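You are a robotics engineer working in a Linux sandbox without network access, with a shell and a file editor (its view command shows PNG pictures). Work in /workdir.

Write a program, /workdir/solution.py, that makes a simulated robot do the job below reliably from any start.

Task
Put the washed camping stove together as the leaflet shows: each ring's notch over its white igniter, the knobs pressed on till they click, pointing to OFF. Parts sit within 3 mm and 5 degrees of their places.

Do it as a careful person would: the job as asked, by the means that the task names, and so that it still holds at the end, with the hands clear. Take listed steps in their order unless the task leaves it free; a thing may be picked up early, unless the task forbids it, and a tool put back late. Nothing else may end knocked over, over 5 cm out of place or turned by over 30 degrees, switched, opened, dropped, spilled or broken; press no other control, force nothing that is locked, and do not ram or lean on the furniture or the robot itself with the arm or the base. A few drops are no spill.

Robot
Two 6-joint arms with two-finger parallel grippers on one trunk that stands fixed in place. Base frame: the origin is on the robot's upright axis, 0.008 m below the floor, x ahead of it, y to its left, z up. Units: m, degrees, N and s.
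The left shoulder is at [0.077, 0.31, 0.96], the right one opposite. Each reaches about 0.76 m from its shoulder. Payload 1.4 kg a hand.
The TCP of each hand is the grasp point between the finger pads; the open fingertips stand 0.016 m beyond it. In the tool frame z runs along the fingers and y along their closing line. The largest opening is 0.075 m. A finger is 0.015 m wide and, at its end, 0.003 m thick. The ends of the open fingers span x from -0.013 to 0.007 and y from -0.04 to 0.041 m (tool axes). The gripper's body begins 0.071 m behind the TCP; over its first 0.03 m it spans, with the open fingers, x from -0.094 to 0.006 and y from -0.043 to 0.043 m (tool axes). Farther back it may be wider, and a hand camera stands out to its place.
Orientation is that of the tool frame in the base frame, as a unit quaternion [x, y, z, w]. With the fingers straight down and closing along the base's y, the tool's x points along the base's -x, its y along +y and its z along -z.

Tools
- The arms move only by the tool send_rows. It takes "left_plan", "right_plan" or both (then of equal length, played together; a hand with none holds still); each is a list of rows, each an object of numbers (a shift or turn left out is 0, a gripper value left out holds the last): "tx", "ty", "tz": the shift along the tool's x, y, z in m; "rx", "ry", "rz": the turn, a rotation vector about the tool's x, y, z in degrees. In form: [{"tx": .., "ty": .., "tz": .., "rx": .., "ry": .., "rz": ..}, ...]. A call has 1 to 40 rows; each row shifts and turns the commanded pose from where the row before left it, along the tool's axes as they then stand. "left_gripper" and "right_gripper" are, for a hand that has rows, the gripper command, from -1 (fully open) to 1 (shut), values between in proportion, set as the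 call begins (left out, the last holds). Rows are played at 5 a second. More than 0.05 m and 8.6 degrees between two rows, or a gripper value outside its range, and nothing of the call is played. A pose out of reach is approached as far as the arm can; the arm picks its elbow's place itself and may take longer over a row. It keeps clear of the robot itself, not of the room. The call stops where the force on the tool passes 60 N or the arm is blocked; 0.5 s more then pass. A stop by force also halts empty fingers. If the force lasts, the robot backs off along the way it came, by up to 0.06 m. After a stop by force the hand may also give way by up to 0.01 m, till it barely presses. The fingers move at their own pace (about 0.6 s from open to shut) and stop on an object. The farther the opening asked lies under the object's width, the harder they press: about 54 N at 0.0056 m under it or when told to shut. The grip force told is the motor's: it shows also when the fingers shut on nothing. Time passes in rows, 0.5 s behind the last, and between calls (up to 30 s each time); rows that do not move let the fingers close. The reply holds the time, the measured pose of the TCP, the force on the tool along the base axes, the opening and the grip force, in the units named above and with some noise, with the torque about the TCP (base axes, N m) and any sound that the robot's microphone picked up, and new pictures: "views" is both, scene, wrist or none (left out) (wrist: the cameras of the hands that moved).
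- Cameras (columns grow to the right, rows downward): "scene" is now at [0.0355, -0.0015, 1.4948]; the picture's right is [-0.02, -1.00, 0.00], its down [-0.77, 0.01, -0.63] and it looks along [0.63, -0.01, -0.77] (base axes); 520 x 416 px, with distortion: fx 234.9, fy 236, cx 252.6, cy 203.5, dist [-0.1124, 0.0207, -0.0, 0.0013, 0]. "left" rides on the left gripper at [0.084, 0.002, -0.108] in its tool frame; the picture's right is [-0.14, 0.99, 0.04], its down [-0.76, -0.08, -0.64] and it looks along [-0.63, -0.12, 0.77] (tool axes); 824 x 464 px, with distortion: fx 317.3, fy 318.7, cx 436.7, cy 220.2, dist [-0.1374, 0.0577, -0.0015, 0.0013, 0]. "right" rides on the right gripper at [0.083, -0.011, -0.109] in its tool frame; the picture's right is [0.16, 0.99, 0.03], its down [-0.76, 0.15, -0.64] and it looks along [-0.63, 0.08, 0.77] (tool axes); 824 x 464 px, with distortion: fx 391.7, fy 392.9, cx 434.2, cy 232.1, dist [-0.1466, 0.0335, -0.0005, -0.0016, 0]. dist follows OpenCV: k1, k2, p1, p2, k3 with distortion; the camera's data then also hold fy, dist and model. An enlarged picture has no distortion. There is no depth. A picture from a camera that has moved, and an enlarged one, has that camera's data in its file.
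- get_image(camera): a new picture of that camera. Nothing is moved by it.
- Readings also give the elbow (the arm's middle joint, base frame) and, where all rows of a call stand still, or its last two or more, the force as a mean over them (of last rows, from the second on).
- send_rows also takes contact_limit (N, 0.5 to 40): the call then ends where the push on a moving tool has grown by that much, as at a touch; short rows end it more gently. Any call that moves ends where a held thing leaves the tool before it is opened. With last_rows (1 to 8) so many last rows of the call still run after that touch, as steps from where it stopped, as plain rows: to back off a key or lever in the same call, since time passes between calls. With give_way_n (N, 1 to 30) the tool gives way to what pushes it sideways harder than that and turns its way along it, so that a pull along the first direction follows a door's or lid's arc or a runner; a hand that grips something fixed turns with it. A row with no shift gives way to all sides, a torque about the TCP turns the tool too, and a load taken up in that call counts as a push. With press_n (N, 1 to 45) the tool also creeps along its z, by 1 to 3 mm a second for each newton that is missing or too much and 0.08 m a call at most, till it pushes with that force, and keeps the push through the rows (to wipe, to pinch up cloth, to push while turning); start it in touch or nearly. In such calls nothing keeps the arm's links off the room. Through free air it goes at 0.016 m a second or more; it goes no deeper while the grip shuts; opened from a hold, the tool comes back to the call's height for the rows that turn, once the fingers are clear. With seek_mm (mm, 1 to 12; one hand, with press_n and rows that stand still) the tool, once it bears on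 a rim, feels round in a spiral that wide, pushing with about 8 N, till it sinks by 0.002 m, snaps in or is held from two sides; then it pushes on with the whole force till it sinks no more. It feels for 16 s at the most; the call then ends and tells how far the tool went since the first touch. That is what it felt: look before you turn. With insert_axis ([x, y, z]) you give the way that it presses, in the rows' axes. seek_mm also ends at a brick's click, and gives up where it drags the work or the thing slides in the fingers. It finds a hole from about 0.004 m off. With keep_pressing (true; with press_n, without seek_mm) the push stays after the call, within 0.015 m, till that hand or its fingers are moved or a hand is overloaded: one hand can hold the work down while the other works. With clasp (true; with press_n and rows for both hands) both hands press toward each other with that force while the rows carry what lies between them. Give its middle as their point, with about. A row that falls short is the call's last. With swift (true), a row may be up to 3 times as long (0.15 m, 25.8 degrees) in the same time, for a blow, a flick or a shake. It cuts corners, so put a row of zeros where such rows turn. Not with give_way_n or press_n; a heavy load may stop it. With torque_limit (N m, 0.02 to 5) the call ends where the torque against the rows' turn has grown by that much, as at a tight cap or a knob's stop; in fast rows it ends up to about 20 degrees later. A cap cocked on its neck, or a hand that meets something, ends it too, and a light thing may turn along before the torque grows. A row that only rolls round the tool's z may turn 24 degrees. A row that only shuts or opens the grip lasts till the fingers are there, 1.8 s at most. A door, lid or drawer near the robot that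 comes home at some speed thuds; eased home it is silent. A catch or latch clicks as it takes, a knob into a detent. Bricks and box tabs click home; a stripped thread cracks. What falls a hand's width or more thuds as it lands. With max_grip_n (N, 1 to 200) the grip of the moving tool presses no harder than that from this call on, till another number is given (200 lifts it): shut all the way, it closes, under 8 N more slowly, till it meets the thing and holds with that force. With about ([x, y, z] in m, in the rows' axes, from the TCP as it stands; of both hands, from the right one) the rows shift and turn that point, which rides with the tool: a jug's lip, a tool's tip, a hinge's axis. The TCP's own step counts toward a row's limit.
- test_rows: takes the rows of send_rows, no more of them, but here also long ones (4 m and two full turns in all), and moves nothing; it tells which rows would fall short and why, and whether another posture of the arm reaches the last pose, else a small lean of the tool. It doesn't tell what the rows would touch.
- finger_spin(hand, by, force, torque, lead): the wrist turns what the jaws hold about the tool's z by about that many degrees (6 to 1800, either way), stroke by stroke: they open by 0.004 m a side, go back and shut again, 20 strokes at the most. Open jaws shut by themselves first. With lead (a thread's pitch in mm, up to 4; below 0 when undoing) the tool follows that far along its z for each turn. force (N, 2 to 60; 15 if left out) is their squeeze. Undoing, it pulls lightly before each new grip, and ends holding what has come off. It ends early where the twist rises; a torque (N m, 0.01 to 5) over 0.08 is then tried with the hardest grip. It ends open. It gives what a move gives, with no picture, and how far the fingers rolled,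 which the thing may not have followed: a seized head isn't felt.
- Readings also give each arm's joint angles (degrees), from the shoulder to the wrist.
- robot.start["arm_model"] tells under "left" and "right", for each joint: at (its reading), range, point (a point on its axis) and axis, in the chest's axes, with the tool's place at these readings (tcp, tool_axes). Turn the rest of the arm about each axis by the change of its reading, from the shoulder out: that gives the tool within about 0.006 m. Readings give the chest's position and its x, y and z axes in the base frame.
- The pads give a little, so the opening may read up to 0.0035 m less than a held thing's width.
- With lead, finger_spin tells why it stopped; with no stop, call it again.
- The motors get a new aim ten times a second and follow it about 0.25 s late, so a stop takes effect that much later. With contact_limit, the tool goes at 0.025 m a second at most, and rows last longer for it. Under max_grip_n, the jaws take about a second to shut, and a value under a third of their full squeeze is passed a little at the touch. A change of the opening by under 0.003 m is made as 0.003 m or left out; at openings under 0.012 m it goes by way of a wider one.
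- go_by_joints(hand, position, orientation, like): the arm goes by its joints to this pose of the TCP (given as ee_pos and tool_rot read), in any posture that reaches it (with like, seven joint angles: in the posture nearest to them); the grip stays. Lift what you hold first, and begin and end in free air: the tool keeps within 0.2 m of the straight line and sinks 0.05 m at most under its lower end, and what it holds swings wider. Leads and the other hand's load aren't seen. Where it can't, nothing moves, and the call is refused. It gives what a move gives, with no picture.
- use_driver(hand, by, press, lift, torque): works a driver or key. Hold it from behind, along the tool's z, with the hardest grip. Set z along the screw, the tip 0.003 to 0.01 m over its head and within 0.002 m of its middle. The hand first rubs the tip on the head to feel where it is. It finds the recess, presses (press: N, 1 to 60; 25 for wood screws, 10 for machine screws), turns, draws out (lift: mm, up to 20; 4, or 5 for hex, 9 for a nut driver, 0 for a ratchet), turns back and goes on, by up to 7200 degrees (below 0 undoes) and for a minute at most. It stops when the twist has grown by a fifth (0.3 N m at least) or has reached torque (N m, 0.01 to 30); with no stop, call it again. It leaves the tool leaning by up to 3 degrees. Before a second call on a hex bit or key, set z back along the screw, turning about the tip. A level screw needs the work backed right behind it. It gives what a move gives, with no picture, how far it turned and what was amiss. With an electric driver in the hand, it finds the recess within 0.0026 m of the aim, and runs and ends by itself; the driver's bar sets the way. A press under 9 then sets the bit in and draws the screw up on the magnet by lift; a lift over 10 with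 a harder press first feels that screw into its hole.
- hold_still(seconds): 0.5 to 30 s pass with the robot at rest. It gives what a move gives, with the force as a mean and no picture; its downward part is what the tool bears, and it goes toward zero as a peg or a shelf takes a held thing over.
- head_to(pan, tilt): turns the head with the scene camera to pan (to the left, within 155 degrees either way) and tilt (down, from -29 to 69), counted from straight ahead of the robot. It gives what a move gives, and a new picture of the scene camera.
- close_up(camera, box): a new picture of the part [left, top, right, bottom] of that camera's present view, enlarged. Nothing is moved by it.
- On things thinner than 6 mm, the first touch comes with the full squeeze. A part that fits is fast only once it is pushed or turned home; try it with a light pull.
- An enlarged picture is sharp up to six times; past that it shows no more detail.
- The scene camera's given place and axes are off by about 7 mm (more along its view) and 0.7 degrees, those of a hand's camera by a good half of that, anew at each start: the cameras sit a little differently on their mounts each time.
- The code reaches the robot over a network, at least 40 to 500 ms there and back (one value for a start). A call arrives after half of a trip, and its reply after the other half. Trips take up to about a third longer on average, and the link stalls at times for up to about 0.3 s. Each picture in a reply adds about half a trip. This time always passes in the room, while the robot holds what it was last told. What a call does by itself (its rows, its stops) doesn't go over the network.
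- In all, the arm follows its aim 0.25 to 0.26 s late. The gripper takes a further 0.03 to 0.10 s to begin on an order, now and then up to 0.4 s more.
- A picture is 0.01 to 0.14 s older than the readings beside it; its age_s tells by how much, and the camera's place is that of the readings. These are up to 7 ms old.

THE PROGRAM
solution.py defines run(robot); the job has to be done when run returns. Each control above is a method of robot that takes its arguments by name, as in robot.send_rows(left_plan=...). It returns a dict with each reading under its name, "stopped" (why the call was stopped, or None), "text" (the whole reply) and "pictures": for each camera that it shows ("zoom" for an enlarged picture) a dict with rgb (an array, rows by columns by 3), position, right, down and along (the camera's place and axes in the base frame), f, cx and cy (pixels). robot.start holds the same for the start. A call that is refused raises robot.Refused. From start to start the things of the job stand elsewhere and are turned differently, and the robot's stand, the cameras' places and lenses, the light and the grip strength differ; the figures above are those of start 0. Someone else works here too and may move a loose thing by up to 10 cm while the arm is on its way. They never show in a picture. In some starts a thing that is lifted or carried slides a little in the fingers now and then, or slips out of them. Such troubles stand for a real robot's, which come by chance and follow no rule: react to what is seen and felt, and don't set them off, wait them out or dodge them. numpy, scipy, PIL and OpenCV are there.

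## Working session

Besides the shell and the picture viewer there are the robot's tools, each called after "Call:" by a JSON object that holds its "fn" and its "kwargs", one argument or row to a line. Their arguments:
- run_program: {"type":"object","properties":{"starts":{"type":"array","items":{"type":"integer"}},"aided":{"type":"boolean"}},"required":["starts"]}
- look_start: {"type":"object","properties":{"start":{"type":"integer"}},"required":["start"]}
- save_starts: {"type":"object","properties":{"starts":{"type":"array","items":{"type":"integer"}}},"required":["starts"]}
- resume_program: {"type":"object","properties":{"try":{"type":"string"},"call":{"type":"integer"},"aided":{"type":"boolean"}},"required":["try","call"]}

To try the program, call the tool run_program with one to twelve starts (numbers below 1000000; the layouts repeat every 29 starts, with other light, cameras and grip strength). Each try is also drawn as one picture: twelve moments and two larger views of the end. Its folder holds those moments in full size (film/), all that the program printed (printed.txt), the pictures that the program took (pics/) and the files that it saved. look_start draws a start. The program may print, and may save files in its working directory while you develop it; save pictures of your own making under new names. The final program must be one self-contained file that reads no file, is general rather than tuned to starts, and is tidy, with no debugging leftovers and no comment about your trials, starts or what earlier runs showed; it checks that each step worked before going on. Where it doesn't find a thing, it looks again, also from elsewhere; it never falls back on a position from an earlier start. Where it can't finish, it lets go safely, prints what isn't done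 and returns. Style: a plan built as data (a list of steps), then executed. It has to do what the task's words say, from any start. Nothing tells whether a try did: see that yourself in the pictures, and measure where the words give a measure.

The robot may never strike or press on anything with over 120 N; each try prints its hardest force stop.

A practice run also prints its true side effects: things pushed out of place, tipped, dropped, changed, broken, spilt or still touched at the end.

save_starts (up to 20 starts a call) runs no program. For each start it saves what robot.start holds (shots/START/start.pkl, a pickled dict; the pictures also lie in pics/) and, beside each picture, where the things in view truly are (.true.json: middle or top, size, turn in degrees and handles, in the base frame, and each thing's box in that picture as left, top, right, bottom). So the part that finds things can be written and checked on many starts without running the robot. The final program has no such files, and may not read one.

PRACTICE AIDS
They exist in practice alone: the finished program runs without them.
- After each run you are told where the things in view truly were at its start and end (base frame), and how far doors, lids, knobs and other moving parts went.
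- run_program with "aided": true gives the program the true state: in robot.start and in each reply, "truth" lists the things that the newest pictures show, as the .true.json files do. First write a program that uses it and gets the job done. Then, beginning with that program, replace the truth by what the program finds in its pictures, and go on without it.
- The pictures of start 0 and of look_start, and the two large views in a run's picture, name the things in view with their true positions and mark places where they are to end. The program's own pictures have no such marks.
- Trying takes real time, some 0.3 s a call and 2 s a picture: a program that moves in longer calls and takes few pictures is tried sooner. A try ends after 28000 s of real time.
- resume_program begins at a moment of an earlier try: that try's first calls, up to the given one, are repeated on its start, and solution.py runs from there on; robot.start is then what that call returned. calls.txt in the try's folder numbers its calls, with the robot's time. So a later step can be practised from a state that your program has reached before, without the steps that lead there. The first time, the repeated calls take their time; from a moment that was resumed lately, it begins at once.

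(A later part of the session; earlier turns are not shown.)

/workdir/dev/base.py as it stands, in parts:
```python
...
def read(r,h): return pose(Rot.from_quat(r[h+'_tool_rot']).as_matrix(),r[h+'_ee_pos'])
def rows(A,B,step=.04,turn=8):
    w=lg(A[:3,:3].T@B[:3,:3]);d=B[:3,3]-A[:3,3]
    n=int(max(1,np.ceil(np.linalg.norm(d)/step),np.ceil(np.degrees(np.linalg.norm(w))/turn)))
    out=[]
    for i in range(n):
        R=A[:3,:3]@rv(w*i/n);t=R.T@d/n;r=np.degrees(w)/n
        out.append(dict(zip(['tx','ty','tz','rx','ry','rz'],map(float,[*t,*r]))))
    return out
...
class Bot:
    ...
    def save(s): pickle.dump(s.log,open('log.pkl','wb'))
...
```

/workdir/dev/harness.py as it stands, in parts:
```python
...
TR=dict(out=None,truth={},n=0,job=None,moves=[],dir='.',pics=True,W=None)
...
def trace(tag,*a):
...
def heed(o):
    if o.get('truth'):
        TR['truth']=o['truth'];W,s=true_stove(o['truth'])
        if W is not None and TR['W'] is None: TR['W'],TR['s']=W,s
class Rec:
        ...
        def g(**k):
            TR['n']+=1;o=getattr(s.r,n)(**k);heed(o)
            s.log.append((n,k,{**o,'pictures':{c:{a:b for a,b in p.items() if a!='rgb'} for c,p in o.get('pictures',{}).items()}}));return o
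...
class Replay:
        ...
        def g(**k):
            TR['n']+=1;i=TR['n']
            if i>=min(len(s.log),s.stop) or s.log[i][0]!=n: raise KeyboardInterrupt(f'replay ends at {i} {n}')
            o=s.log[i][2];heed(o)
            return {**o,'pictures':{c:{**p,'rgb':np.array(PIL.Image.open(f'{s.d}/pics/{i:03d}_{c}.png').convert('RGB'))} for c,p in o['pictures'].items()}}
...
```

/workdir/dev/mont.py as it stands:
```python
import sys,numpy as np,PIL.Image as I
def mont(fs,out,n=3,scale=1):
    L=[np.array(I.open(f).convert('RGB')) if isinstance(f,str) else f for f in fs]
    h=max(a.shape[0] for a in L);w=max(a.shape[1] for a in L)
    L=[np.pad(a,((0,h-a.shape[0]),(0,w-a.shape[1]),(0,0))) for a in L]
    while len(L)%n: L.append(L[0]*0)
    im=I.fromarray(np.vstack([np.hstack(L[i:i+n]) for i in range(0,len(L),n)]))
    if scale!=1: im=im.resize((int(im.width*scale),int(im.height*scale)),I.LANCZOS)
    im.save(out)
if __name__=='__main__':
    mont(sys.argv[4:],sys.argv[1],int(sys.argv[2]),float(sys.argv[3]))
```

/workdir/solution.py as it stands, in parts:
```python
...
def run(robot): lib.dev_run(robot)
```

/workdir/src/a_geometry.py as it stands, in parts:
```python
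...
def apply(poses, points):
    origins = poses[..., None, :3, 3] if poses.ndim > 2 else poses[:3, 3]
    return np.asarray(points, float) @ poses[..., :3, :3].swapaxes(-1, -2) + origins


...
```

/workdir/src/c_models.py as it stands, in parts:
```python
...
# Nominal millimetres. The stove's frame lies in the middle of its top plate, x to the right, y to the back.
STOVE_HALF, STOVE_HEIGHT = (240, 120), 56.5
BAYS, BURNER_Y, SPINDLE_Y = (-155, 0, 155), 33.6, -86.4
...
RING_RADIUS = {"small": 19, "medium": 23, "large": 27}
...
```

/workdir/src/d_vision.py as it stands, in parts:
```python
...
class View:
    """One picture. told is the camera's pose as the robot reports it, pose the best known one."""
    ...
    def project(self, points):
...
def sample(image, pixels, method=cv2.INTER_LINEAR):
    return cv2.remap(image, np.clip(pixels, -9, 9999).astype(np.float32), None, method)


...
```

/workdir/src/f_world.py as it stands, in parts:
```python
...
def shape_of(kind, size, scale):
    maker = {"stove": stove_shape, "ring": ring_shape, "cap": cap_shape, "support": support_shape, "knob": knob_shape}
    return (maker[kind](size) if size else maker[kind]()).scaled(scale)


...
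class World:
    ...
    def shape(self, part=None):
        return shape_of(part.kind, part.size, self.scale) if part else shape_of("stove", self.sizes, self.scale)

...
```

```bash
cd /workdir && cat src/j_job.py dev/lib.py dev/harness.py dev/rp.py
```

```text
# ---------------------------------------------------------------- the job

HEAD_AIMS = ((5, 56), (25, 52), (-20, 52), (0, 42), (0, 66))
USUAL_HEIGHT = 0.795     # of a stove's top on a table; only the first guess at its distance
ENTRY = {"ring": RING_SPIGOT, "cap": CAP_SPIGOT, "support": WELL_DEPTH, "knob": SPINDLE_TOP - COLLAR_TOP}
NEAR_YAWS = {"ring": range(-6, 7, 2), "cap": [0], "knob": (-10, 0, 10), "support": (-3, 0, 3)}


class Job:
    def __init__(self, robot):
        self.head = Head(robot)
        self.arms = [Arm(robot, name) for name in SIDES]
        self.world = None
        self.missing = [Part(kind, size) for kind in ("ring", "cap") for size in RING_RADIUS]
        self.missing += [Part(kind) for kind in ("support", "knob") for _ in BAYS]

    # ---- getting ready

    def park(self, busy=None):
        for arm in self.arms:
            if arm is not busy and distance(arm.reading, arm.rest) > 0.05:
                goal = arm.calibration.true_pose(arm.rest)
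                if self.world:
                    self.travel(arm, goal)
                else:
                    arm.follow(sweep(arm.side, arm.pose, goal))

    def travel(self, arm, goal, opening=None):
        arm.follow(clear_path(self.world, arm, goal, opening or arm.width), opening)

    def find_stove(self):
        self.park()
        for aim in HEAD_AIMS:
            self.head.look(aim, USUAL_HEIGHT - STOVE_HEIGHT * MM)
            self.world = find_stove(self.head, USUAL_HEIGHT)
            if self.world:
                camera = self.head.views[0].pose
                levelled = nudged(camera, np.r_[0, 0, 0, np.cross(self.world.stove[:3, 2], UP)])
                self.head.tilt_error = inv(self.head.views[0].told) @ levelled
                self.world.stove = levelled @ inv(camera) @ self.world.stove
                return
        raise Setback("the stove is not in sight")

    def sight_stove(self, arm, views):
        """Where the stove shows in a hand camera's pictures, searched as widely as the arm may be off."""
        world, centre = self.world, arm.pose[:3, 3]
        screens = [arm.fingers(), *world.screens()]

        def fit_from(start, reaches):
            return fit(views, world.shape(), world.stove, [0.02] * 3 + [0.1] * 3, np.array(reaches) * MM,
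                       screens, frame(origin=centre), start)

        best = fit_from(None, [4, 2, 1, 1])
        for turn, step in ((2, 2), (7.5, 2.5)):
            if best.share < 0.75:
                poses = turns(turn * DEG, step * DEG, centre) @ world.stove
                matches = match(views[0], world.shape(), poses, shifts(18 * MM, 3 * MM), 2 * MM, screens)
                fits = [fit_from(pose, [8, 6, 4, 4, 2, 2, 1, 1]) for _, pose in matches[:8]]
                best = max(fits + [best], key=lambda result: result.share)
        trace("stove", arm, best, offset(arm.pose, world.stove @ inv(best.pose) @ arm.pose), views, screens)  #DEV
        return best if best.share > 0.6 and best.count > 40 else None

    def calibrate(self):
        """Look at the stove with each hand from several sides, to learn the arms' errors and the stove's size."""
        world, sightings = self.world, []
        for arm in self.arms:
            mounted, count = False, 0
            for pose in viewpoints(world, arm):
                self.travel(arm, pose, WIDEST)
                mounted = mounted or arm.find_fingers()
                result = mounted and self.sight_stove(arm, [arm.picture()])
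                if result:
                    sightings.append((arm, arm.reading, arm.play, inv(result.pose) @ arm.pose @ arm.mount, 2 * result.doubt))
                    arm.calibration.learn(arm.reading, arm.play, world.stove @ inv(result.pose) @ arm.pose, 2 * result.doubt)
                    count += 1
            self.park()
            if count < 3:
                raise Setback(f"the {arm.name} hand's camera does not make out the stove")
        stove, scale, eye = world.stove, world.scale, self.head.views[0].eye

        def misfit(factor):
            world.stove, world.scale = frame(stove[:3, :3], eye + (stove[:3, 3] - eye) * factor), scale * factor
            total = 0
            for arm in self.arms:
                arm.calibration = Calibration(arm.side)
            for arm, reading, play, camera, noise in sightings:
                arm.calibration.fade(0.3)
                seen = world.stove @ frame(camera[:3, :3], camera[:3, 3] * factor) @ inv(arm.mount)
                total += arm.calibration.learn(reading, play, seen, noise)
            return total

        factors = np.arange(0.93, 1.07, 0.001)
        misfit(min(factors, key=misfit))
        trace("scale", self)  #DEV

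    def survey(self):
        self.park()
        for aim in HEAD_AIMS:
            self.head.look(aim, self.world.table)
            find_parts(self.head, self.world, self.missing)
            if not self.missing:
                break
        if self.world.extent is None:
            corners = apply(self.world.stove, level(rectangle(-240, 240, -120, 120), 0) * self.world.mm)
            self.world.extent = np.vstack([corners] + [apply(part.pose, level(part.outline, 0) * self.world.mm)
                                                       for part in self.world.parts])
        trace("survey", self)  #DEV

    # ---- looking with a hand

    def look(self, arm, place=None, radius=None):
        """Pictures from the hand, enlarged round a place if one is given; they also tell where the hand is."""
        views = [arm.picture()]
        result = self.sight_stove(arm, views)
        if result:
            surprise = arm.calibration.learn(arm.reading, arm.play, self.world.stove @ inv(result.pose) @ arm.pose, 2 * result.doubt)
            trace("surprise", surprise)  #DEV
            views[0].pose = arm.pose @ arm.mount
        if place is not None:
            point = place[:3, 3]
            zoom = np.clip(views[0].size[1] * views[0].pixel_size(point) / (2 * radius), 1, 4)
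            if zoom > 1.3:
                views.append(arm.picture(box_round(views[0], views[0].project(point), zoom)))
        return views

    def spot(self, arm, part, reach):
        """Measure where a standing part is, with the hand's camera."""
        views = self.look(arm)
        result = examine(self.world, views[-1:], part, part.pose, reach, NEAR_YAWS[part.kind], [arm.fingers()])
        trace("spot", self, arm, part, result, views)  #DEV
        if result.quality < 0.45:
            raise Setback(f"the {part} is not where it was")
        part.pose = result.pose

    def check_hold(self, arm):
        """Measure how the part lies in the fingers."""
        world, part = self.world, arm.load
        part.pose = arm.pose @ arm.hold
        views = self.look(arm, raised(part.pose, HEIGHT[part.kind] / 2 * world.mm), 1.5 * part.radius * world.mm)
        screens = [arm.fingers(), *world.screens(part)]
        spread = [1 * MM, 0.5 * MM, 1 * MM, 1 * DEG, 3 * DEG, 1 * DEG]
        result = fit(views[-1:], world.shape(part), arm.pose @ arm.hold, spread, FINE, screens, arm.pose @ frame(origin=(0, 0, 0.01)))
        trace("hold", self, arm, part, result, views)  #DEV
        if result.quality < 0.4:
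            raise Setback(f"the {part} is not seen in the fingers")
        part.pose, arm.hold = result.pose, inv(arm.pose) @ result.pose

    # ---- carrying

    def take(self, part, leg):
        arm, grip, world = leg.arm, leg.grip, self.world
        reach = inv(part.pose) @ leg.source @ grip.pose
        self.park(arm)
        self.travel(arm, raised(part.pose @ reach, HOVER), grip.opening)
        self.spot(arm, part, 10 * MM)
        arm.settle(raised(part.pose @ reach, 14 * MM), 1.5 * MM)
        arm.settle(part.pose @ reach, 1 * MM)
        self.spot(arm, part, 3 * MM)
        arm.settle(part.pose @ reach, 0.8 * MM)
        arm.set_fingers(0)
        trace("width", arm.width, grip.width)  #DEV
        hold = inv(arm.pose) @ part.pose @ reach @ inv(grip.pose)
        hold[1, 3] = 0
        arm.load, arm.hold = part, hold
        arm.step_to(raised(arm.pose, 15 * MM))

    def stand(self, part, leg):
        arm, goal, world = leg.arm, leg.goal, self.world
        self.travel(arm, raised(goal, HOVER) @ inv(arm.hold))
        self.check_hold(arm)
        if leg.last:
            above = raised(goal, ENTRY[part.kind] * world.mm + 3 * MM)
            for _ in range(3):
                arm.settle(above @ inv(arm.hold), 0.4 * MM)
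                self.check_hold(arm)
                if norm(offset(part.pose, above)[:2]) < 0.6 * MM:
                    break
        else:
            arm.settle(raised(goal, 4 * MM) @ inv(arm.hold), 2 * MM)
        for _ in range(8):
            height = (arm.pose @ arm.hold - goal)[2, 3]
            arm.step_to(raised(goal, max(height - 4 * MM, -1.5 * MM)) @ inv(arm.hold))
            trace("down", offset(goal, arm.pose @ arm.hold))  #DEV
            if height - (arm.pose @ arm.hold - goal)[2, 3] < 0.5 * MM:
                break
        if leg.last and part.kind == "knob":
            reply = arm.send([], pause=8, press_n=40, insert_axis=(-arm.pose[2, :3]).tolist())
            trace("press", reply["text"], offset(goal, arm.pose @ arm.hold))  #DEV
        arm.set_fingers(leg.grip.opening)
        arm.load, part.pose = None, goal
        arm.step_to(raised(arm.pose, HOVER))
        self.spot(arm, part, 4 * MM)

    def fit_part(self, kind):
        world = self.world
        part = min((part for part in world.parts if part.kind == kind and part.bay is None), key=lambda part: part.pose[0, 3])
        bays = set(range(3)) - {other.bay for other in world.parts if other.kind == kind}
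        bay = world.sizes.index(part.size) if part.size else min(bays, key=lambda bay: distance(world.seat(kind, bay), part.pose))
        for _ in range(4):
            leg = next_leg(world, self.arms, part, world.seat(kind, bay))
            if leg is None:
                raise Setback(f"no way to carry the {part} to its place")
            trace("leg", str(part), bay, leg)  #DEV
            self.take(part, leg)
            self.stand(part, leg)
            if leg.last:
                part.bay = bay
                return


def run(robot):
    job = Job(robot)
    job.find_stove()
    job.calibrate()
    job.survey()
    for kind in KINDS:
        for _ in BAYS:
            job.fit_part(kind)
import os;os.environ.setdefault("OPENBLAS_NUM_THREADS","1")
import glob,pickle,time,sys,os
sys.path.insert(0,'/workdir/dev')
for _f in sorted(glob.glob('/workdir/src/[a-z]_*.py')): exec(compile(open(_f).read(),_f,'exec'))
from mont import mont
np.set_printoptions(precision=2,suppress=True,linewidth=170)
def show(d): return np.r_[d[:3]*1000,d[3:]/DEG].round(2)
def overlay(view,items,k=1,screens=(),im=None):
    if im is None: im=cv2.resize(view.rgb,None,fx=k,fy=k,interpolation=cv2.INTER_CUBIC).copy()
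    for shape,pose,*col in items:
        p,r=visible_edges(shape,pose,view.eye,[s for s in screens if s[0] is not shape])
        a=view.project(apply(pose,p-r*.3));b=view.project(apply(pose,p+r*.3))
        for u,v in zip(a,b):
            if abs(np.r_[u,v]).max()<3000: cv2.line(im,tuple(((u+.5)*k*16-8).astype(int)),tuple(((v+.5)*k*16-8).astype(int)),col[0] if col else (0,255,0),1,cv2.LINE_AA,4)
    return im
def true_stove(things):
    t=[t for t in things if 'stove'==t['name'].split()[-1]]
    if not t: return None,None
    t=t[0];s=max(t['size'][:2])/.48;z=t['centre'][2]-t['size'][2]/2
    return upright([*t['centre'][:2],z],t['yaw']*DEG)@frame(origin=np.array([0,-.011,.0565])*s),s
import json,PIL.Image
def load_pic(f):
    p=json.load(open(f[:-4]+'.json'));p={k:(np.array(v) if isinstance(v,list) else v) for k,v in p.items()};p['rgb']=np.array(PIL.Image.open(f).convert('RGB'));return p
def true_parts(things):
    return [Part(t['name'].split()[-1],t['name'].split()[0] if 'burner' in t['name'] else '',upright([*t['centre'][:2],t['foot_top_z'][0]],t['yaw']*DEG)) for t in things if t['name'].split()[-1] in KINDS]
exec(compile(open('/workdir/dev/harness.py').read(),'/workdir/dev/harness.py','exec'))
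# exec'd after the sources: tracing, recording, replay
import traceback
TR=dict(out=None,truth={},n=0,job=None,moves=[],dir='.',pics=True,W=None)
def fmt(v):
    if isinstance(v,Fit): return f'[sh {v.share:.2f} q {v.quality:.2f} n {v.count}]'
    if isinstance(v,np.ndarray) and v.shape==(6,): return '('+' '.join(f'{x:.1f}' for x in show(v))+')'
    if isinstance(v,(float,np.floating)): return f'{v:.4g}'
    if isinstance(v,Arm): return v.name[0].upper()
    if isinstance(v,Leg): return f'{v.arm.name} lean {np.arccos(-v.grip.pose[2,2])/DEG:.0f} w {v.grip.width*1e3:.1f} open {v.grip.opening*1e3:.0f} head {np.arctan2(-v.grip.pose[0,1],v.grip.pose[1,1])/DEG:.0f} from {v.source[:2,3]} to {v.goal[:2,3]} last {v.last}'
    return str(v)
def say(*a): print(TR['n'],*map(fmt,a),file=TR['out'],flush=True)
def vs_truth(w,part,pose):
    if TR['W'] is None: return ''
    P=TR['W']@inv(w.stove)@pose;c=apply(P,[0,0,HEIGHT[part.kind]/2*w.mm])
    T=[t for t in TR['truth'] if t['name'].split()[-1]==part.kind]
    if not T: return ''
    t=min(T,key=lambda t:norm(t['centre']-c))
    return f"truth-est {((t['centre']-c)*1e3).round(1)} yaw {wrapped(t['yaw']-yaw_of(P)/DEG,360/SYMMETRY[part.kind]) if part.kind!='cap' else 0:.1f} tilt {t['tilt']}/{tilt_of(P)/DEG:.1f}"
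def snap(tag,view,items,screens):
    if TR['pics']: cv2.imwrite(f"{TR['dir']}/o{TR['n']:03d}_{tag}.jpg",overlay(view,items,screens=screens)[...,::-1])
def trace(tag,*a):
    if tag=='send':
        arm,n,opt,r=a;TR['moves'].append((TR['n'],arm.name,arm.command,arm.reading,str(arm.load),arm.force,list(opt)))
        snd=[l for l in r['text'].splitlines() if 'sound' in l.lower() or 'hear' in l.lower()]
        say('  .',arm,n,'lag',offset(arm.reading,arm.command),'F',arm.force.round(0),'w',arm.width,opt or '',r['stopped'] or '',snd or '')
    elif tag=='stove':
        say(tag,*a[:3])
        if a[1].share<.8 or TR.get('all'): snap(tag,a[3][0],[(TR['job'].world.shape(),a[1].pose)],a[4])
    elif tag=='scale':
        say(tag,a[0].world.scale,TR.get('s'))
    elif tag=='survey':
        w=a[0].world
        for p in w.parts: say(' ',str(p),p.pose[:3,3],p.bay,vs_truth(w,p,p.pose))
        say('missing',[str(p) for p in a[0].missing])
    elif tag in('spot','hold'):
        job,arm,part,r,views=a;w=job.world
        say(tag,str(part),r,'moved',offset(part.pose if tag=='spot' else arm.pose@arm.hold,r.pose),vs_truth(w,part,r.pose))
        snap(tag,views[-1],[(w.shape(part),r.pose)],[arm.fingers()])
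    else: say(tag,*a)
def heed(o):
    if o.get('truth'):
        TR['truth']=o['truth'];W,s=true_stove(o['truth'])
        if W is not None and TR['W'] is None: TR['W'],TR['s']=W,s
class Rec:
    def __init__(s,r): s.r=r;s.start=r.start;s.Refused=r.Refused;s.log=[('start',{},r.start)];heed(r.start)
    def __getattr__(s,n):
        def g(**k):
            TR['n']+=1;o=getattr(s.r,n)(**k);heed(o)
            s.log.append((n,k,{**o,'pictures':{c:{a:b for a,b in p.items() if a!='rgb'} for c,p in o.get('pictures',{}).items()}}));return o
        return g
class Replay:
    class Refused(Exception): pass
    def __init__(s,d,stop=10**9):
        s.d=d;s.log=pickle.load(open(d+'/log.pkl','rb'));s.start=s.log[0][2];s.stop=stop;heed(s.start)
    def __getattr__(s,n):
        def g(**k):
            TR['n']+=1;i=TR['n']
            if i>=min(len(s.log),s.stop) or s.log[i][0]!=n: raise KeyboardInterrupt(f'replay ends at {i} {n}')
            o=s.log[i][2];heed(o)
            return {**o,'pictures':{c:{**p,'rgb':np.array(PIL.Image.open(f'{s.d}/pics/{i:03d}_{c}.png').convert('RGB'))} for c,p in o['pictures'].items()}}
        return g
_init=Job.__init__
def _keep(s,r): TR['job']=s;_init(s,r)
Job.__init__=_keep
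def dev_run(robot,main=None):
    r=Rec(robot);TR['out']=open('trace.txt','w');t=time.process_time()
    try: (main or run)(r)
    except Exception: e=traceback.format_exc();say(e);print(e[-300:])
    pickle.dump(r.log,open('log.pkl','wb'));pickle.dump(TR['moves'],open('moves.pkl','wb'));print('cpu',round(time.process_time()-t))
from lib import *
import lib
d=glob.glob(f'/workdir/runs/{sys.argv[1]}')[0];TR['out']=open('/workdir/v/trace.txt','w');os.system('rm -rf /workdir/v/o;mkdir -p /workdir/v/o');TR['dir']='/workdir/v/o';TR['all']=True
try: run(Replay(d,int(sys.argv[2]) if len(sys.argv)>2 else 10**9))
except KeyboardInterrupt as e: print(e)
```

```bash
cd /workdir && d=$(ls -d runs/013*) && ls $d $d/pics | head -150 | tr '\n' ' ' && head -20 $d/calls.txt && grep -v '   \. ' $d/trace.txt | cut -c1-170 | head -150
```

```text
runs/013_start25: calls.txt film film.png log.pkl moves.pkl o053_spot.jpg o057_spot.jpg o062_hold.jpg o070_hold.jpg o078_hold.jpg o086_hold.jpg o095_spot.jpg o097_spot.jpg o104_spot.jpg o112_hold.jpg o120_hold.jpg o123_hold.jpg o128_hold.jpg o137_spot.jpg o140_spot.jpg o140_stove.jpg o148_spot.jpg o148_stove.jpg o153_hold.jpg o161_spot.jpg o165_spot.jpg o168_spot.jpg o173_hold.jpg o181_hold.jpg o189_hold.jpg o197_spot.jpg pics printed.txt solution.py trace.txt  runs/013_start25/pics: 000_left.json 000_left.png 000_right.json 000_right.png 000_scene.json 000_scene.png 004_scene.json 004_scene.png 005_scene.json 005_scene.png 006_zoom.json 006_zoom.png 007_zoom.json 007_zoom.png 008_zoom.json 008_zoom.png 009_zoom.json 009_zoom.png 010_zoom.json 010_zoom.png 013_left.json 013_left.png 014_left.json 014_left.png 016_left.json 016_left.png 019_left.json 019_left.png 021_left.json 021_left.png 024_left.json 024_left.png 026_left.json 026_left.png 031_right.json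 031_right.png 032_right.json 032_right.png 034_right.json 034_right.png 037_right.json 037_right.png 039_right.json 039_right.png 042_right.json 042_right.png 044_right.json 044_right.png 048_scene.json 048_scene.png 049_zoom.json 049_zoom.png 050_zoom.json 050_zoom.png 051_zoom.json 051_zoom.png 052_zoom.json 052_zoom.png 053_zoom.json 053_zoom.png 054_zoom.json 054_zoom.png 055_zoom.json 055_zoom.png 056_zoom.json 056_zoom.png 057_zoom.json 057_zoom.png 058_zoom.json 058_zoom.png 060_zoom.json 060_zoom.png 061_zoom.json 061_zoom.png 064_left.json 064_left.png 068_left.json 068_left.png 074_left.json 074_left.png 075_zoom.json 075_zoom.png 082_left.json 082_left.png 083_zoom.json 083_zoom.png 091_left.json 091_left.png 092_zoom.json 092_zoom.png 100_left.json 100_left.png 101_zoom.json 101_zoom.png 111_left.json 111_left.png 114_left.json 114_left.png 121_left.json 121_left.png 130_left.json 130_left.png 131_zoom.json 131_zoom.png 138_left.json 138_left.png 139_zoom.json 139_zoom.png 141_left.json 141_left.png 142_zoom.json 142_zoom.png 1 3.6 s send_rows
2 11.7 s send_rows
3 12.8 s head_to
4 13.0 s get_image
5 13.2 s close_up
6 13.3 s close_up
7 13.5 s close_up
8 14.1 s close_up
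9 14.2 s close_up
10 19.4 s send_rows
11 19.5 s get_image
12 19.7 s get_image
13 23.6 s send_rows
14 23.7 s get_image
15 29.8 s send_rows
16 29.9 s get_image
17 34.3 s send_rows
18 34.4 s get_image
19 37.3 s send_rows
20 37.5 s get_image
11 fingers left [sh 0.95 q 0.90 n 100] (0.9 -0.5 4.6 0.0 -0.1 -0.0)
12 stove L [sh 0.97 q 0.90 n 326] (1.5 -2.5 1.4 -0.5 2.2 -1.4)
14 stove L [sh 0.96 q 0.86 n 275] (1.1 -2.9 -0.5 -0.8 -0.4 -0.1)
16 stove L [sh 0.98 q 0.90 n 342] (-0.5 -0.1 -2.0 0.2 0.2 -0.3)
18 stove L [sh 0.95 q 0.87 n 364] (-0.1 -0.4 -0.1 -0.0 -0.2 -0.0)
20 stove L [sh 0.99 q 0.92 n 276] (0.3 -0.1 -0.1 -0.1 -0.1 0.1)
22 stove L [sh 0.97 q 0.91 n 309] (-0.1 -1.0 -0.2 0.1 -0.0 0.1)
25 fingers right [sh 0.96 q 0.90 n 100] (2.9 0.3 -1.0 0.2 0.2 -0.2)
26 stove R [sh 0.91 q 0.74 n 216] (1.4 -6.6 -0.5 -1.7 -0.5 3.7)
28 stove R [sh 0.91 q 0.79 n 354] (0.7 0.6 -2.6 -1.0 0.3 -0.0)
30 stove R [sh 0.80 q 0.69 n 232] (5.3 1.2 -4.0 0.1 0.2 0.2)
32 stove R [sh 0.83 q 0.66 n 209] (-2.9 -2.5 -1.0 0.1 -0.6 -0.1)
34 stove R [sh 0.85 q 0.77 n 342] (1.0 0.1 0.3 0.2 -0.1 -0.1)
36 stove R [sh 0.91 q 0.80 n 306] (-0.3 -2.1 -0.9 -0.3 0.1 -0.2)
38 scale 1.024 1.025
43 lead support 0.9541 [sh 0.89 q 0.87 n 174]
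44 lead support 0.9341 [sh 0.88 q 0.85 n 181]
45 lead support 0.9296 [sh 0.87 q 0.84 n 167]
46 lead medium cap 0.9797 [sh 0.95 q 0.92 n 63]
47 lead small cap 0.9776 [sh 0.94 q 0.90 n 62]
48 lead large cap 0.9751 [sh 1.00 q 0.96 n 66]
49 lead knob 0.953 [sh 0.79 q 0.76 n 54]
49 lead knob 0.9362 [sh 0.72 q 0.69 n 49]
49 lead knob 0.9065 [sh 0.85 q 0.81 n 59]
49 lead small ring 0.6155 [sh 0.96 q 0.90 n 111]
50 lead medium ring 0.5848 [sh 0.96 q 0.89 n 131]
51 lead large ring 0.5554 [sh 0.96 q 0.89 n 147]
51   support [ 0.65 -0.15  0.74] None truth-est [ 0.8 -0.2  0.5] yaw 0.2 tilt 0/0.1
51   support [0.39 0.61 0.74] None truth-est [ 0.5 -0.   2. ] yaw -0.2 tilt 0/0.2
51   support [0.65 0.57 0.74] None truth-est [-0.6 -0.4  2.1] yaw -0.3 tilt 0/0.1
51   medium cap [ 0.37 -0.16  0.74] None truth-est [-0.4  0.7  2.2] yaw 0.0 tilt 0/0.4
51   small cap [0.3  0.37 0.74] None truth-est [ 0.3 -0.6  2.1] yaw 0.0 tilt 0/0.5
51   large cap [0.33 0.08 0.74] None truth-est [ 0.4 -0.2  2.4] yaw 0.0 tilt 0/0.4
51   knob [ 0.46 -0.09  0.74] None truth-est [-0.   0.8  1.2] yaw 0.8 tilt 0/0.1
51   knob [0.3  0.43 0.74] None truth-est [ 0.3 -0.   1.3] yaw -0.5 tilt 0/0.1
51   knob [ 0.32 -0.11  0.74] None truth-est [-0.   0.   1.6] yaw 0.0 tilt 0/0.0
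51   small ring [ 0.35 -0.01  0.74] None truth-est [0.9 0.2 1.3] yaw -0.1 tilt 0/0.1
51   medium ring [0.31 0.27 0.74] None truth-est [0.6 0.1 1.5] yaw -0.4 tilt 0/0.2
51   large ring [ 0.44 -0.31  0.74] None truth-est [-0.2  0.7  1.3] yaw -14.9 tilt 0/0.1
51 missing []
51 leg medium ring 0 left lean 10 w 47.1 open 59 head 150 from [0.31 0.27] to [0.54 0.38] last True
53 stove L [sh 0.97 q 0.89 n 112] (0.9 -0.8 -1.1 -0.1 -0.1 -0.1)
53 surprise 2.431
53 spot medium ring [sh 0.98 q 0.94 n 129] moved (-0.3 -0.0 -0.2 0.2 -0.1 0.1) truth-est [0.9 0.2 1.8] yaw -0.4 tilt 0/0.1
57 stove L [sh 0.96 q 0.87 n 86] (-0.1 0.4 -0.2 -0.1 0.1 0.0)
57 surprise 4.129
57 spot medium ring [sh 0.98 q 0.93 n 130] moved (0.2 -0.2 -0.2 0.1 -0.1 -0.1) truth-est [0.8 0.4 1.9] yaw -0.4 tilt 0/0.2
58 width 0.046 0.04713
61 stove L [sh 0.88 q 0.81 n 119] (0.0 -1.2 0.3 0.0 0.1 -0.1)
61 surprise 5.397
62 hold medium ring [sh 1.00 q 0.92 n 126] moved (-0.3 -0.1 0.5 -0.1 0.1 0.2) truth-est [ 0.5 -1.   1.3] yaw 0.4 tilt 0/0.2
69 stove L [sh 0.90 q 0.82 n 114] (-0.2 0.4 -0.8 0.1 0.1 0.1)
69 surprise 5.921
70 hold medium ring [sh 1.00 q 0.94 n 126] moved (-0.1 -0.1 0.1 -0.0 0.0 0.0) truth-est [ 1.3 -0.1  1.1] yaw -0.0 tilt 0/0.2
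77 stove L [sh 0.91 q 0.84 n 116] (0.2 0.6 0.5 0.0 0.1 0.1)
77 surprise 10.97
78 hold medium ring [sh 0.99 q 0.93 n 125] moved (-0.0 -0.0 0.0 -0.0 -0.0 -0.0) truth-est [ 0.  -0.9  0.9] yaw 0.0 tilt 0/0.2
85 stove L [sh 0.90 q 0.83 n 114] (0.5 -0.5 -0.2 0.0 0.1 0.1)
85 surprise 7.98
86 hold medium ring [sh 0.98 q 0.93 n 124] moved (0.0 -0.0 0.0 0.0 -0.0 -0.0) truth-est [ 0.  -1.1  1.5] yaw 0.1 tilt 0/0.2
87 down (1.7 -0.5 13.8 -0.1 -0.4 0.1)
88 down (0.7 -0.9 10.7 -0.1 -0.1 0.0)
89 down (-0.0 -0.5 6.0 -0.2 0.1 -0.0)
90 down (1.2 0.0 2.9 -0.1 0.0 -0.0)
91 down (0.1 0.3 -1.4 0.1 -0.3 -0.1)
92 down (-0.4 0.5 -1.9 0.1 -0.1 0.0)
95 stove L [sh 0.91 q 0.83 n 125] (0.2 0.1 -0.2 0.0 0.1 0.0)
95 surprise 0.7909
95 spot medium ring [sh 0.98 q 0.90 n 130] moved (-0.4 0.1 -1.4 -0.1 0.0 -0.2) truth-est [ 0.3 -0.1  1.3] yaw 0.2 tilt 0/0.1
95 leg small ring 1 left lean 10 w 38.9 open 51 head -30 from [ 0.35 -0.01] to [0.55 0.23] last True
97 stove L [sh 0.97 q 0.86 n 123] (0.7 -0.8 -0.7 0.2 0.1 0.1)
97 surprise 2.395
97 spot small ring [sh 0.98 q 0.90 n 123] moved (0.5 0.1 -0.9 -0.0 0.1 -0.0) truth-est [0.4 0.1 2.1] yaw -0.1 tilt 0/0.2
104 stove L [sh 0.93 q 0.78 n 102] (1.3 0.3 -0.6 0.1 0.0 0.0)
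104 surprise 1.74
104 spot small ring [sh 0.97 q 0.89 n 116] moved (0.6 -0.0 -0.3 0.1 -0.0 0.0) truth-est [-0.1  0.1  2.4] yaw -0.1 tilt 0/0.2
108 width 0.0378 0.03893
111 stove L [sh 0.84 q 0.78 n 191] (-1.3 0.0 0.1 -0.1 -0.1 -0.0)
111 surprise 6.183
112 hold small ring [sh 0.94 q 0.87 n 102] moved (-0.3 -0.3 0.5 -0.1 0.2 -0.1) truth-est [0.9 0.4 1.1] yaw -0.0 tilt 0/0.1
119 stove L [sh 0.86 q 0.79 n 186] (-0.3 -0.0 -0.6 -0.0 -0.0 0.0)
119 surprise 3.831
120 hold small ring [sh 0.94 q 0.88 n 101] moved (0.0 -0.0 -0.0 0.0 -0.0 -0.0) truth-est [1.3 0.9 1.5] yaw 0.1 tilt 0/0.1
122 stove L [sh 0.82 q 0.74 n 189] (0.1 -0.0 -0.0 -0.0 -0.0 -0.1)
122 surprise 1.707
123 hold small ring [sh 0.96 q 0.89 n 103] moved (0.0 0.0 0.0 0.0 0.0 -0.0) truth-est [0.8 0.8 1.5] yaw -0.0 tilt 0/0.2
127 stove L [sh 0.86 q 0.79 n 184] (-0.3 -0.0 0.4 0.0 -0.1 0.0)
127 surprise 7.268
128 hold small ring [sh 0.95 q 0.89 n 102] moved (-0.0 -0.0 -0.0 -0.0 -0.0 -0.0) truth-est [0.5 0.9 1.5] yaw -0.0 tilt 0/0.2
129 down (0.1 0.4 10.5 -0.0 -0.3 0.1)
130 down (-0.7 0.1 8.5 -0.1 0.2 0.1)
131 down (-0.0 -0.4 5.7 -0.2 -0.0 -0.1)
132 down (0.0 -0.4 1.9 -0.2 -0.0 -0.2)
133 down (-0.4 0.2 -1.5 -0.0 0.1 -0.2)
134 down (-0.3 0.2 -1.4 -0.0 0.1 -0.2)
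137 stove L [sh 0.83 q 0.75 n 197] (0.2 -0.3 -0.1 -0.1 -0.1 0.0)
137 surprise 4.596
137 spot small ring [sh 0.95 q 0.86 n 119] moved (0.2 0.4 -1.4 0.1 -0.0 -0.4) truth-est [0.7 0.  1.3] yaw 0.4 tilt 0/0.1
137 leg large ring 2 right lean 10 w 55.3 open 67 head -150 from [ 0.44 -0.31] to [ 0.33 -0.03] last False
140 stove R [sh 0.00 q 0.00 n 0] (0.0 0.0 0.0 0.0 0.0 0.0)
140 spot large ring [sh 0.95 q 0.82 n 138] moved (7.3 2.3 -3.2 0.2 0.4 -0.1) truth-est [-7.5 -1.6  4.5] yaw -14.8 tilt 0/0.6
148 stove R [sh 0.00 q 0.00 n 0] (0.0 0.0 0.0 0.0 0.0 0.0)
148 spot large ring [sh 0.96 q 0.79 n 148] moved (0.6 0.2 -0.2 0.0 0.1 0.0) truth-est [-8.2 -1.8  4.7] yaw -14.8 tilt 0/0.7
149 width 0.0533 0.05532
152 stove R [sh 0.96 q 0.82 n 108] (-5.5 -4.2 2.6 0.1 0.1 0.2)
152 surprise 24.55
153 hold large ring [sh 0.96 q 0.87 n 141] moved (-0.2 0.3 0.7 0.5 0.2 -0.1) truth-est [ 0.2 -1.6  2.3] yaw -15.0 tilt 1/1.0
155 down (0.4 0.6 -0.3 -0.0 0.0 0.1)
156 down (0.9 1.1 -1.0 0.1 -0.1 0.1)
157 down (0.1 0.7 -1.9 0.2 -0.1 0.1)
158 down (0.2 0.4 -2.0 0.1 -0.1 0.1)
161 stove R [sh 0.97 q 0.87 n 77] (-1.9 -0.1 0.5 -0.0 0.1 -0.1)
161 surprise 5.342
161 spot large ring [sh 0.91 q 0.77 n 139] moved (0.1 0.4 -1.9 -0.2 -0.1 0.0) truth-est [-0.1 -0.3  2.6] yaw -15.6 tilt 0/0.3
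161 leg large ring 2 left lean 27 w 55.3 open 67 head 60 from [ 0.34 -0.03] to [0.56 0.07] last True
165 stove L [sh 0.97 q 0.90 n 79] (-0.0 0.9 -0.2 0.1 0.0 0.0)
165 surprise 1.624
165 spot large ring [sh 0.94 q 0.86 n 132] moved (-0.5 -1.3 0.3 0.3 0.2 -0.1) truth-est [0.4 1.  2.3] yaw -15.4 tilt 0/0.1
168 stove L [sh 0.90 q 0.86 n 35] (3.4 -3.5 -0.9 0.2 -0.1 0.5)
168 spot large ring [sh 0.91 q 0.81 n 119] moved (0.1 0.1 0.1 0.1 0.0 0.0) truth-est [0.3 1.  2.2] yaw -15.5 tilt 0/0.1
169 width 0.0533 0.05532
172 stove L [sh 1.00 q 0.93 n 87] (-1.0 0.2 0.3 -0.1 0.1 -0.1)
172 surprise 3.658
173 hold large ring [sh 0.94 q 0.88 n 121] moved (0.5 -0.0 0.8 -0.1 -0.3 0.4) truth-est [-0.2 -0.2  1.2] yaw -15.7 tilt 0/0.4
180 stove L [sh 0.99 q 0.92 n 75] (-0.2 0.1 -0.1 -0.0 -0.0 -0.1)
180 surprise 0.6211
181 hold large ring [sh 0.94 q 0.87 n 120] moved (-0.0 0.0 0.0 0.0 0.0 0.0) truth-est [-0.2 -0.1  1. ] yaw -14.8 tilt 0/0.2
188 stove L [sh 0.99 q 0.94 n 74] (0.2 0.5 0.5 -0.0 0.0 -0.0)
188 surprise 6.207
189 hold large ring [sh 0.94 q 0.87 n 120] moved (0.0 -0.0 -0.0 -0.0 0.0 0.0) truth-est [ 0.6 -0.4  0.8] yaw -15.0 tilt 0/0.1
190 down (1.6 -0.6 15.6 -0.1 -0.3 0.0)
191 down (-0.6 -0.1 9.3 -0.0 -0.1 -0.2)
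192 down (-0.3 -0.6 8.0 -0.1 0.0 -0.1)
193 down (0.4 -0.2 7.4 -0.1 0.0 -0.1)
194 down (1.2 -0.4 7.2 0.1 -0.3 -0.1)
197 stove L [sh 0.97 q 0.89 n 84] (-0.1 0.5 -0.5 -0.0 0.0 0.0)
197 surprise 4.243
197 spot large ring [sh 0.30 q 0.20 n 41] moved (5.7 -1.6 -0.3 0.1 0.2 -1.1) truth-est [-3.9  1.3  5.3] yaw -13.9 tilt 10/0.3
197 Traceback (most recent call last):
  File "/workdir/dev/harness.py", line 67, in dev_run
    try: (main or run)(r)
         ~~~~~~~~~~~~~^^^
  File "/workdir/src/j_job.py", line 218, in run
    job.fit_part(kind)
    ~~~~~~~~~~~~^^^^^^
  File "/workdir/src/j_job.py", line 205, in fit_part
    self.stand(part, leg)
    ~~~~~~~~~~^^^^^^^^^^^
  File "/workdir/src/j_job.py", line 192, in stand
    self.spot(arm, part, 4 * MM)
```

```bash
cd /workdir && ls runs/013*/pics/*.png | sed 's/.*\///' | tr '\n' ' ' | cut -c800- ; cat dev/mont.py; cat > dev/t1.py <<'E'
from lib import *
d='/workdir/runs/013_start25/pics/'
ims=[]
for f,k in (('061_zoom',1),('075_zoom',1),('216_zoom',1),('176_zoom',1)):
    im=np.array(PIL.Image.open(d+f+'.png').convert('RGB'));print(im.shape)
    im=cv2.resize(im,(int(im.shape[1]*464/im.shape[0]),464));im=np.pad(im,((0,0),(0,824-im.shape[1]),(0,0)));ims.append(im)
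PIL.Image.fromarray(np.vstack([np.hstack(ims[:2]),np.hstack(ims[2:])])).save('/workdir/v/a.png')
E
cd dev && python t1.py
```

```text
ght.png 175_right.png 176_zoom.png 185_right.png 190_left.png 194_left.png 198_left.png 199_zoom.png 206_left.png 207_zoom.png 215_left.png 216_zoom.png 224_left.png 
import sys,numpy as np,PIL.Image as I
def mont(fs,out,n=3,scale=1):
    L=[np.array(I.open(f).convert('RGB')) if isinstance(f,str) else f for f in fs]
    h=max(a.shape[0] for a in L);w=max(a.shape[1] for a in L)
    L=[np.pad(a,((0,h-a.shape[0]),(0,w-a.shape[1]),(0,0))) for a in L]
    while len(L)%n: L.append(L[0]*0)
    im=I.fromarray(np.vstack([np.hstack(L[i:i+n]) for i in range(0,len(L),n)]))
    if scale!=1: im=im.resize((int(im.width*scale),int(im.height*scale)),I.LANCZOS)
    im.save(out)
if __name__=='__main__':
    mont(sys.argv[4:],sys.argv[1],int(sys.argv[2]),float(sys.argv[3]))
(417, 520, 3)
(460, 824, 3)Traceback (most recent call last):
  File "/workdir/dev/t1.py", line 6, in <module>
    im=cv2.resize(im,(int(im.shape[1]*464/im.shape[0]),464));im=np.pad(im,((0,0),(0,824-im.shape[1]),(0,0)));ims.append(im)
                                                                ~~~~~~^^^^^^^^^^^^^^^^^^^^^^^^^^^^^^^^^^^^^^
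    pad_width = _as_pairs(pad_width, array.ndim, as_index=True)
    raise ValueError("index can't contain negative values")
ValueError: index can't contain negative values
```

```bash
cd /workdir && d=runs/013_start25/pics && python dev/mont.py v/a.png 2 1 $d/061_zoom.png $d/075_zoom.png $d/216_zoom.png $d/176_zoom.png
```

```text
(no output)
```

View /workdir/v/a.png

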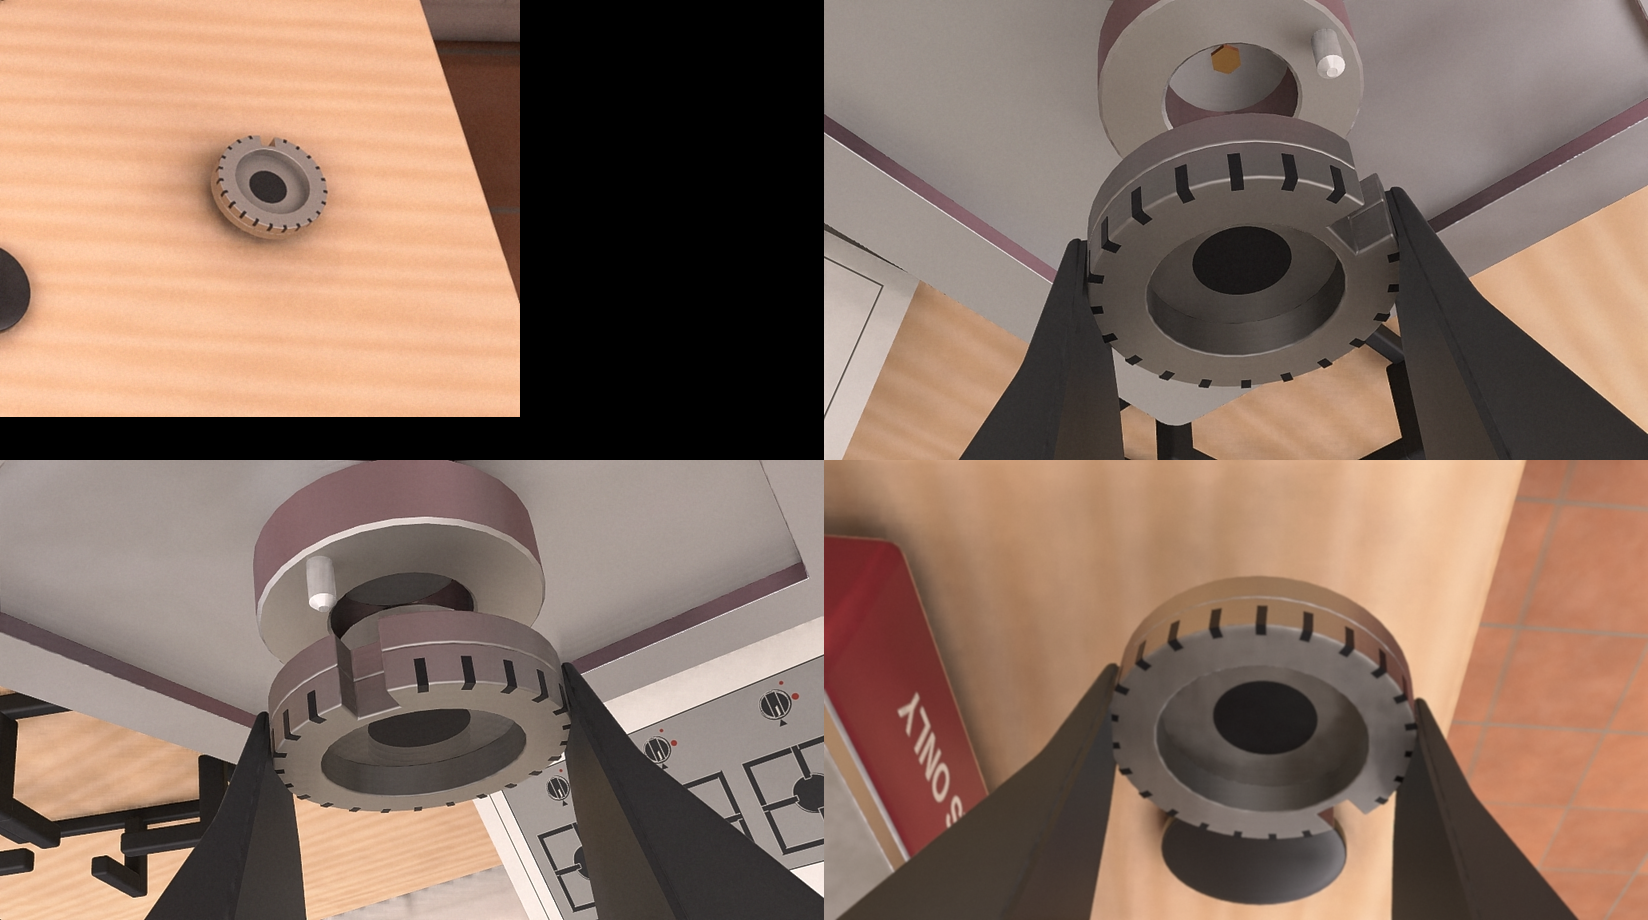

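```bash
cd /workdir && python - <<'E'
import re
p='dev/harness.py';s=open(p).read()
s=s.replace("s.stop=stop;heed(s.start)\n","s.stop=stop;heed(s.start)\n        s.files=pic_files(d,s.log)\n")
s=s.replace("PIL.Image.open(f'{s.d}/pics/{i:03d}_{c}.png')","PIL.Image.open(s.files[i])")
s=s.replace("class Replay:","""def pic_files(d,log):
    fs=sorted(glob.glob(d+'/pics/*.png'),key=lambda f:int(os.path.basename(f).split('_')[0]));fs=[f for f in fs if not os.path.basename(f).startswith('000_')]
    idx=[i for i,l in enumerate(log) if i and l[2].get('pictures')]
    if len(idx)!=len(fs): print('pics mismatch',len(idx),len(fs))
    return dict(zip(idx,fs))
class Replay:""")
open(p,'w').write(s)
p='dev/lib.py';s=open(p).read();s=s.replace(".0565",".0582");open(p,'w').write(s)
p='src/c_models.py';s=open(p).read();s=s.replace("(240, 120), 56.5","(240, 120), 58.2");open(p,'w').write(s)
E
cat > dev/t1.py <<'E'
from lib import *
import lib
# collect ring views during a replay
got=[]
_fit=lib.fit
def f(views,shape,guess,spread,reaches,screens=(),*a,**k):
    r=_fit(views,shape,guess,spread,reaches,screens,*a,**k)
    w=TR['job'].world
    if w:
        for size in RING_RADIUS:
            if shape is shape_of('ring',size,w.scale) and r.quality>.7: got.append((TR['n'],size,w.scale,views[-1].rgb,{k:v for k,v in views[-1].__dict__.items() if k not in('rgb','cache')},r.pose,[(s.__dict__,p) for s,p in screens]))
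    return r
lib.fit=f
TR['out']=open('/workdir/v/trace.txt','w');TR['pics']=False
try: run(Replay(glob.glob('/workdir/runs/013*')[0]))
except BaseException as e: print(e)
pickle.dump(list({(g[0],g[1]):g for g in got}.values()),open('/workdir/v/rings.pkl','wb'))
E
cd dev && time python t1.py && grep -c . ../v/trace.txt && grep lead ../v/trace.txt
```

```text
replay ends at 52 close_up
44
43 lead support 0.9474 [sh 0.89 q 0.87 n 174]
44 lead support 0.9381 [sh 0.00 q 0.00 n 0]
44 lead support 0.9368 [sh 0.88 q 0.85 n 180]
45 lead large cap 0.9803 [sh 0.00 q 0.00 n 0]
46 lead medium cap 0.979 [sh 0.95 q 0.92 n 63]
47 lead small cap 0.9756 [sh 0.96 q 0.91 n 63]
48 lead knob 0.9512 [sh 0.00 q 0.00 n 0]
48 lead knob 0.932 [sh 0.80 q 0.78 n 55]
48 lead knob 0.9074 [sh 0.85 q 0.81 n 59]
49 lead knob 0.7702 [sh 0.00 q 0.00 n 0]
50 lead knob 0.6637 [sh 0.00 q 0.00 n 0]
51 lead knob 0.5986 [sh 0.45 q 0.32 n 30]
real	0m7.423s
user	0m7.184s
sys	0m0.236s
```

```bash
cd /workdir/dev && sed -i 's/^lib.fit=f/lib.fit=f;lib.STOVE_HEIGHT=56.5/' t1.py && time python t1.py && cat > t2.py <<'E'
from lib import *
G=pickle.load(open('/workdir/v/rings.pkl','rb'));rows=[]
for n,size,sc,rgb,vd,pose,scr in G:
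    v=View.__new__(View);v.__dict__=dict(vd,rgb=rgb,cache={})
    R=RING_RADIUS[size];th=(np.arange(-90,90,.5)-90)*DEG;rs=np.arange(R-10,R+2,.2)
    P=np.stack([np.outer(rs,np.cos(th)),np.outer(rs,np.sin(th)),np.full((len(rs),len(th)),RING_TOP)],-1)*MM*sc
    im=sample(rgb,v.project(apply(pose,P))).copy();cv2.putText(im,f'{n}{size[0]}',(2,14),0,.5,(0,255,0));rows.append(np.pad(im,((0,2),(0,2),(0,0))))
mont(rows,'/workdir/v/a.png',4)
E
python t2.py
```

```text
the large ring is not where it was
real	0m21.204s
user	0m20.875s
sys	0m0.298s
```

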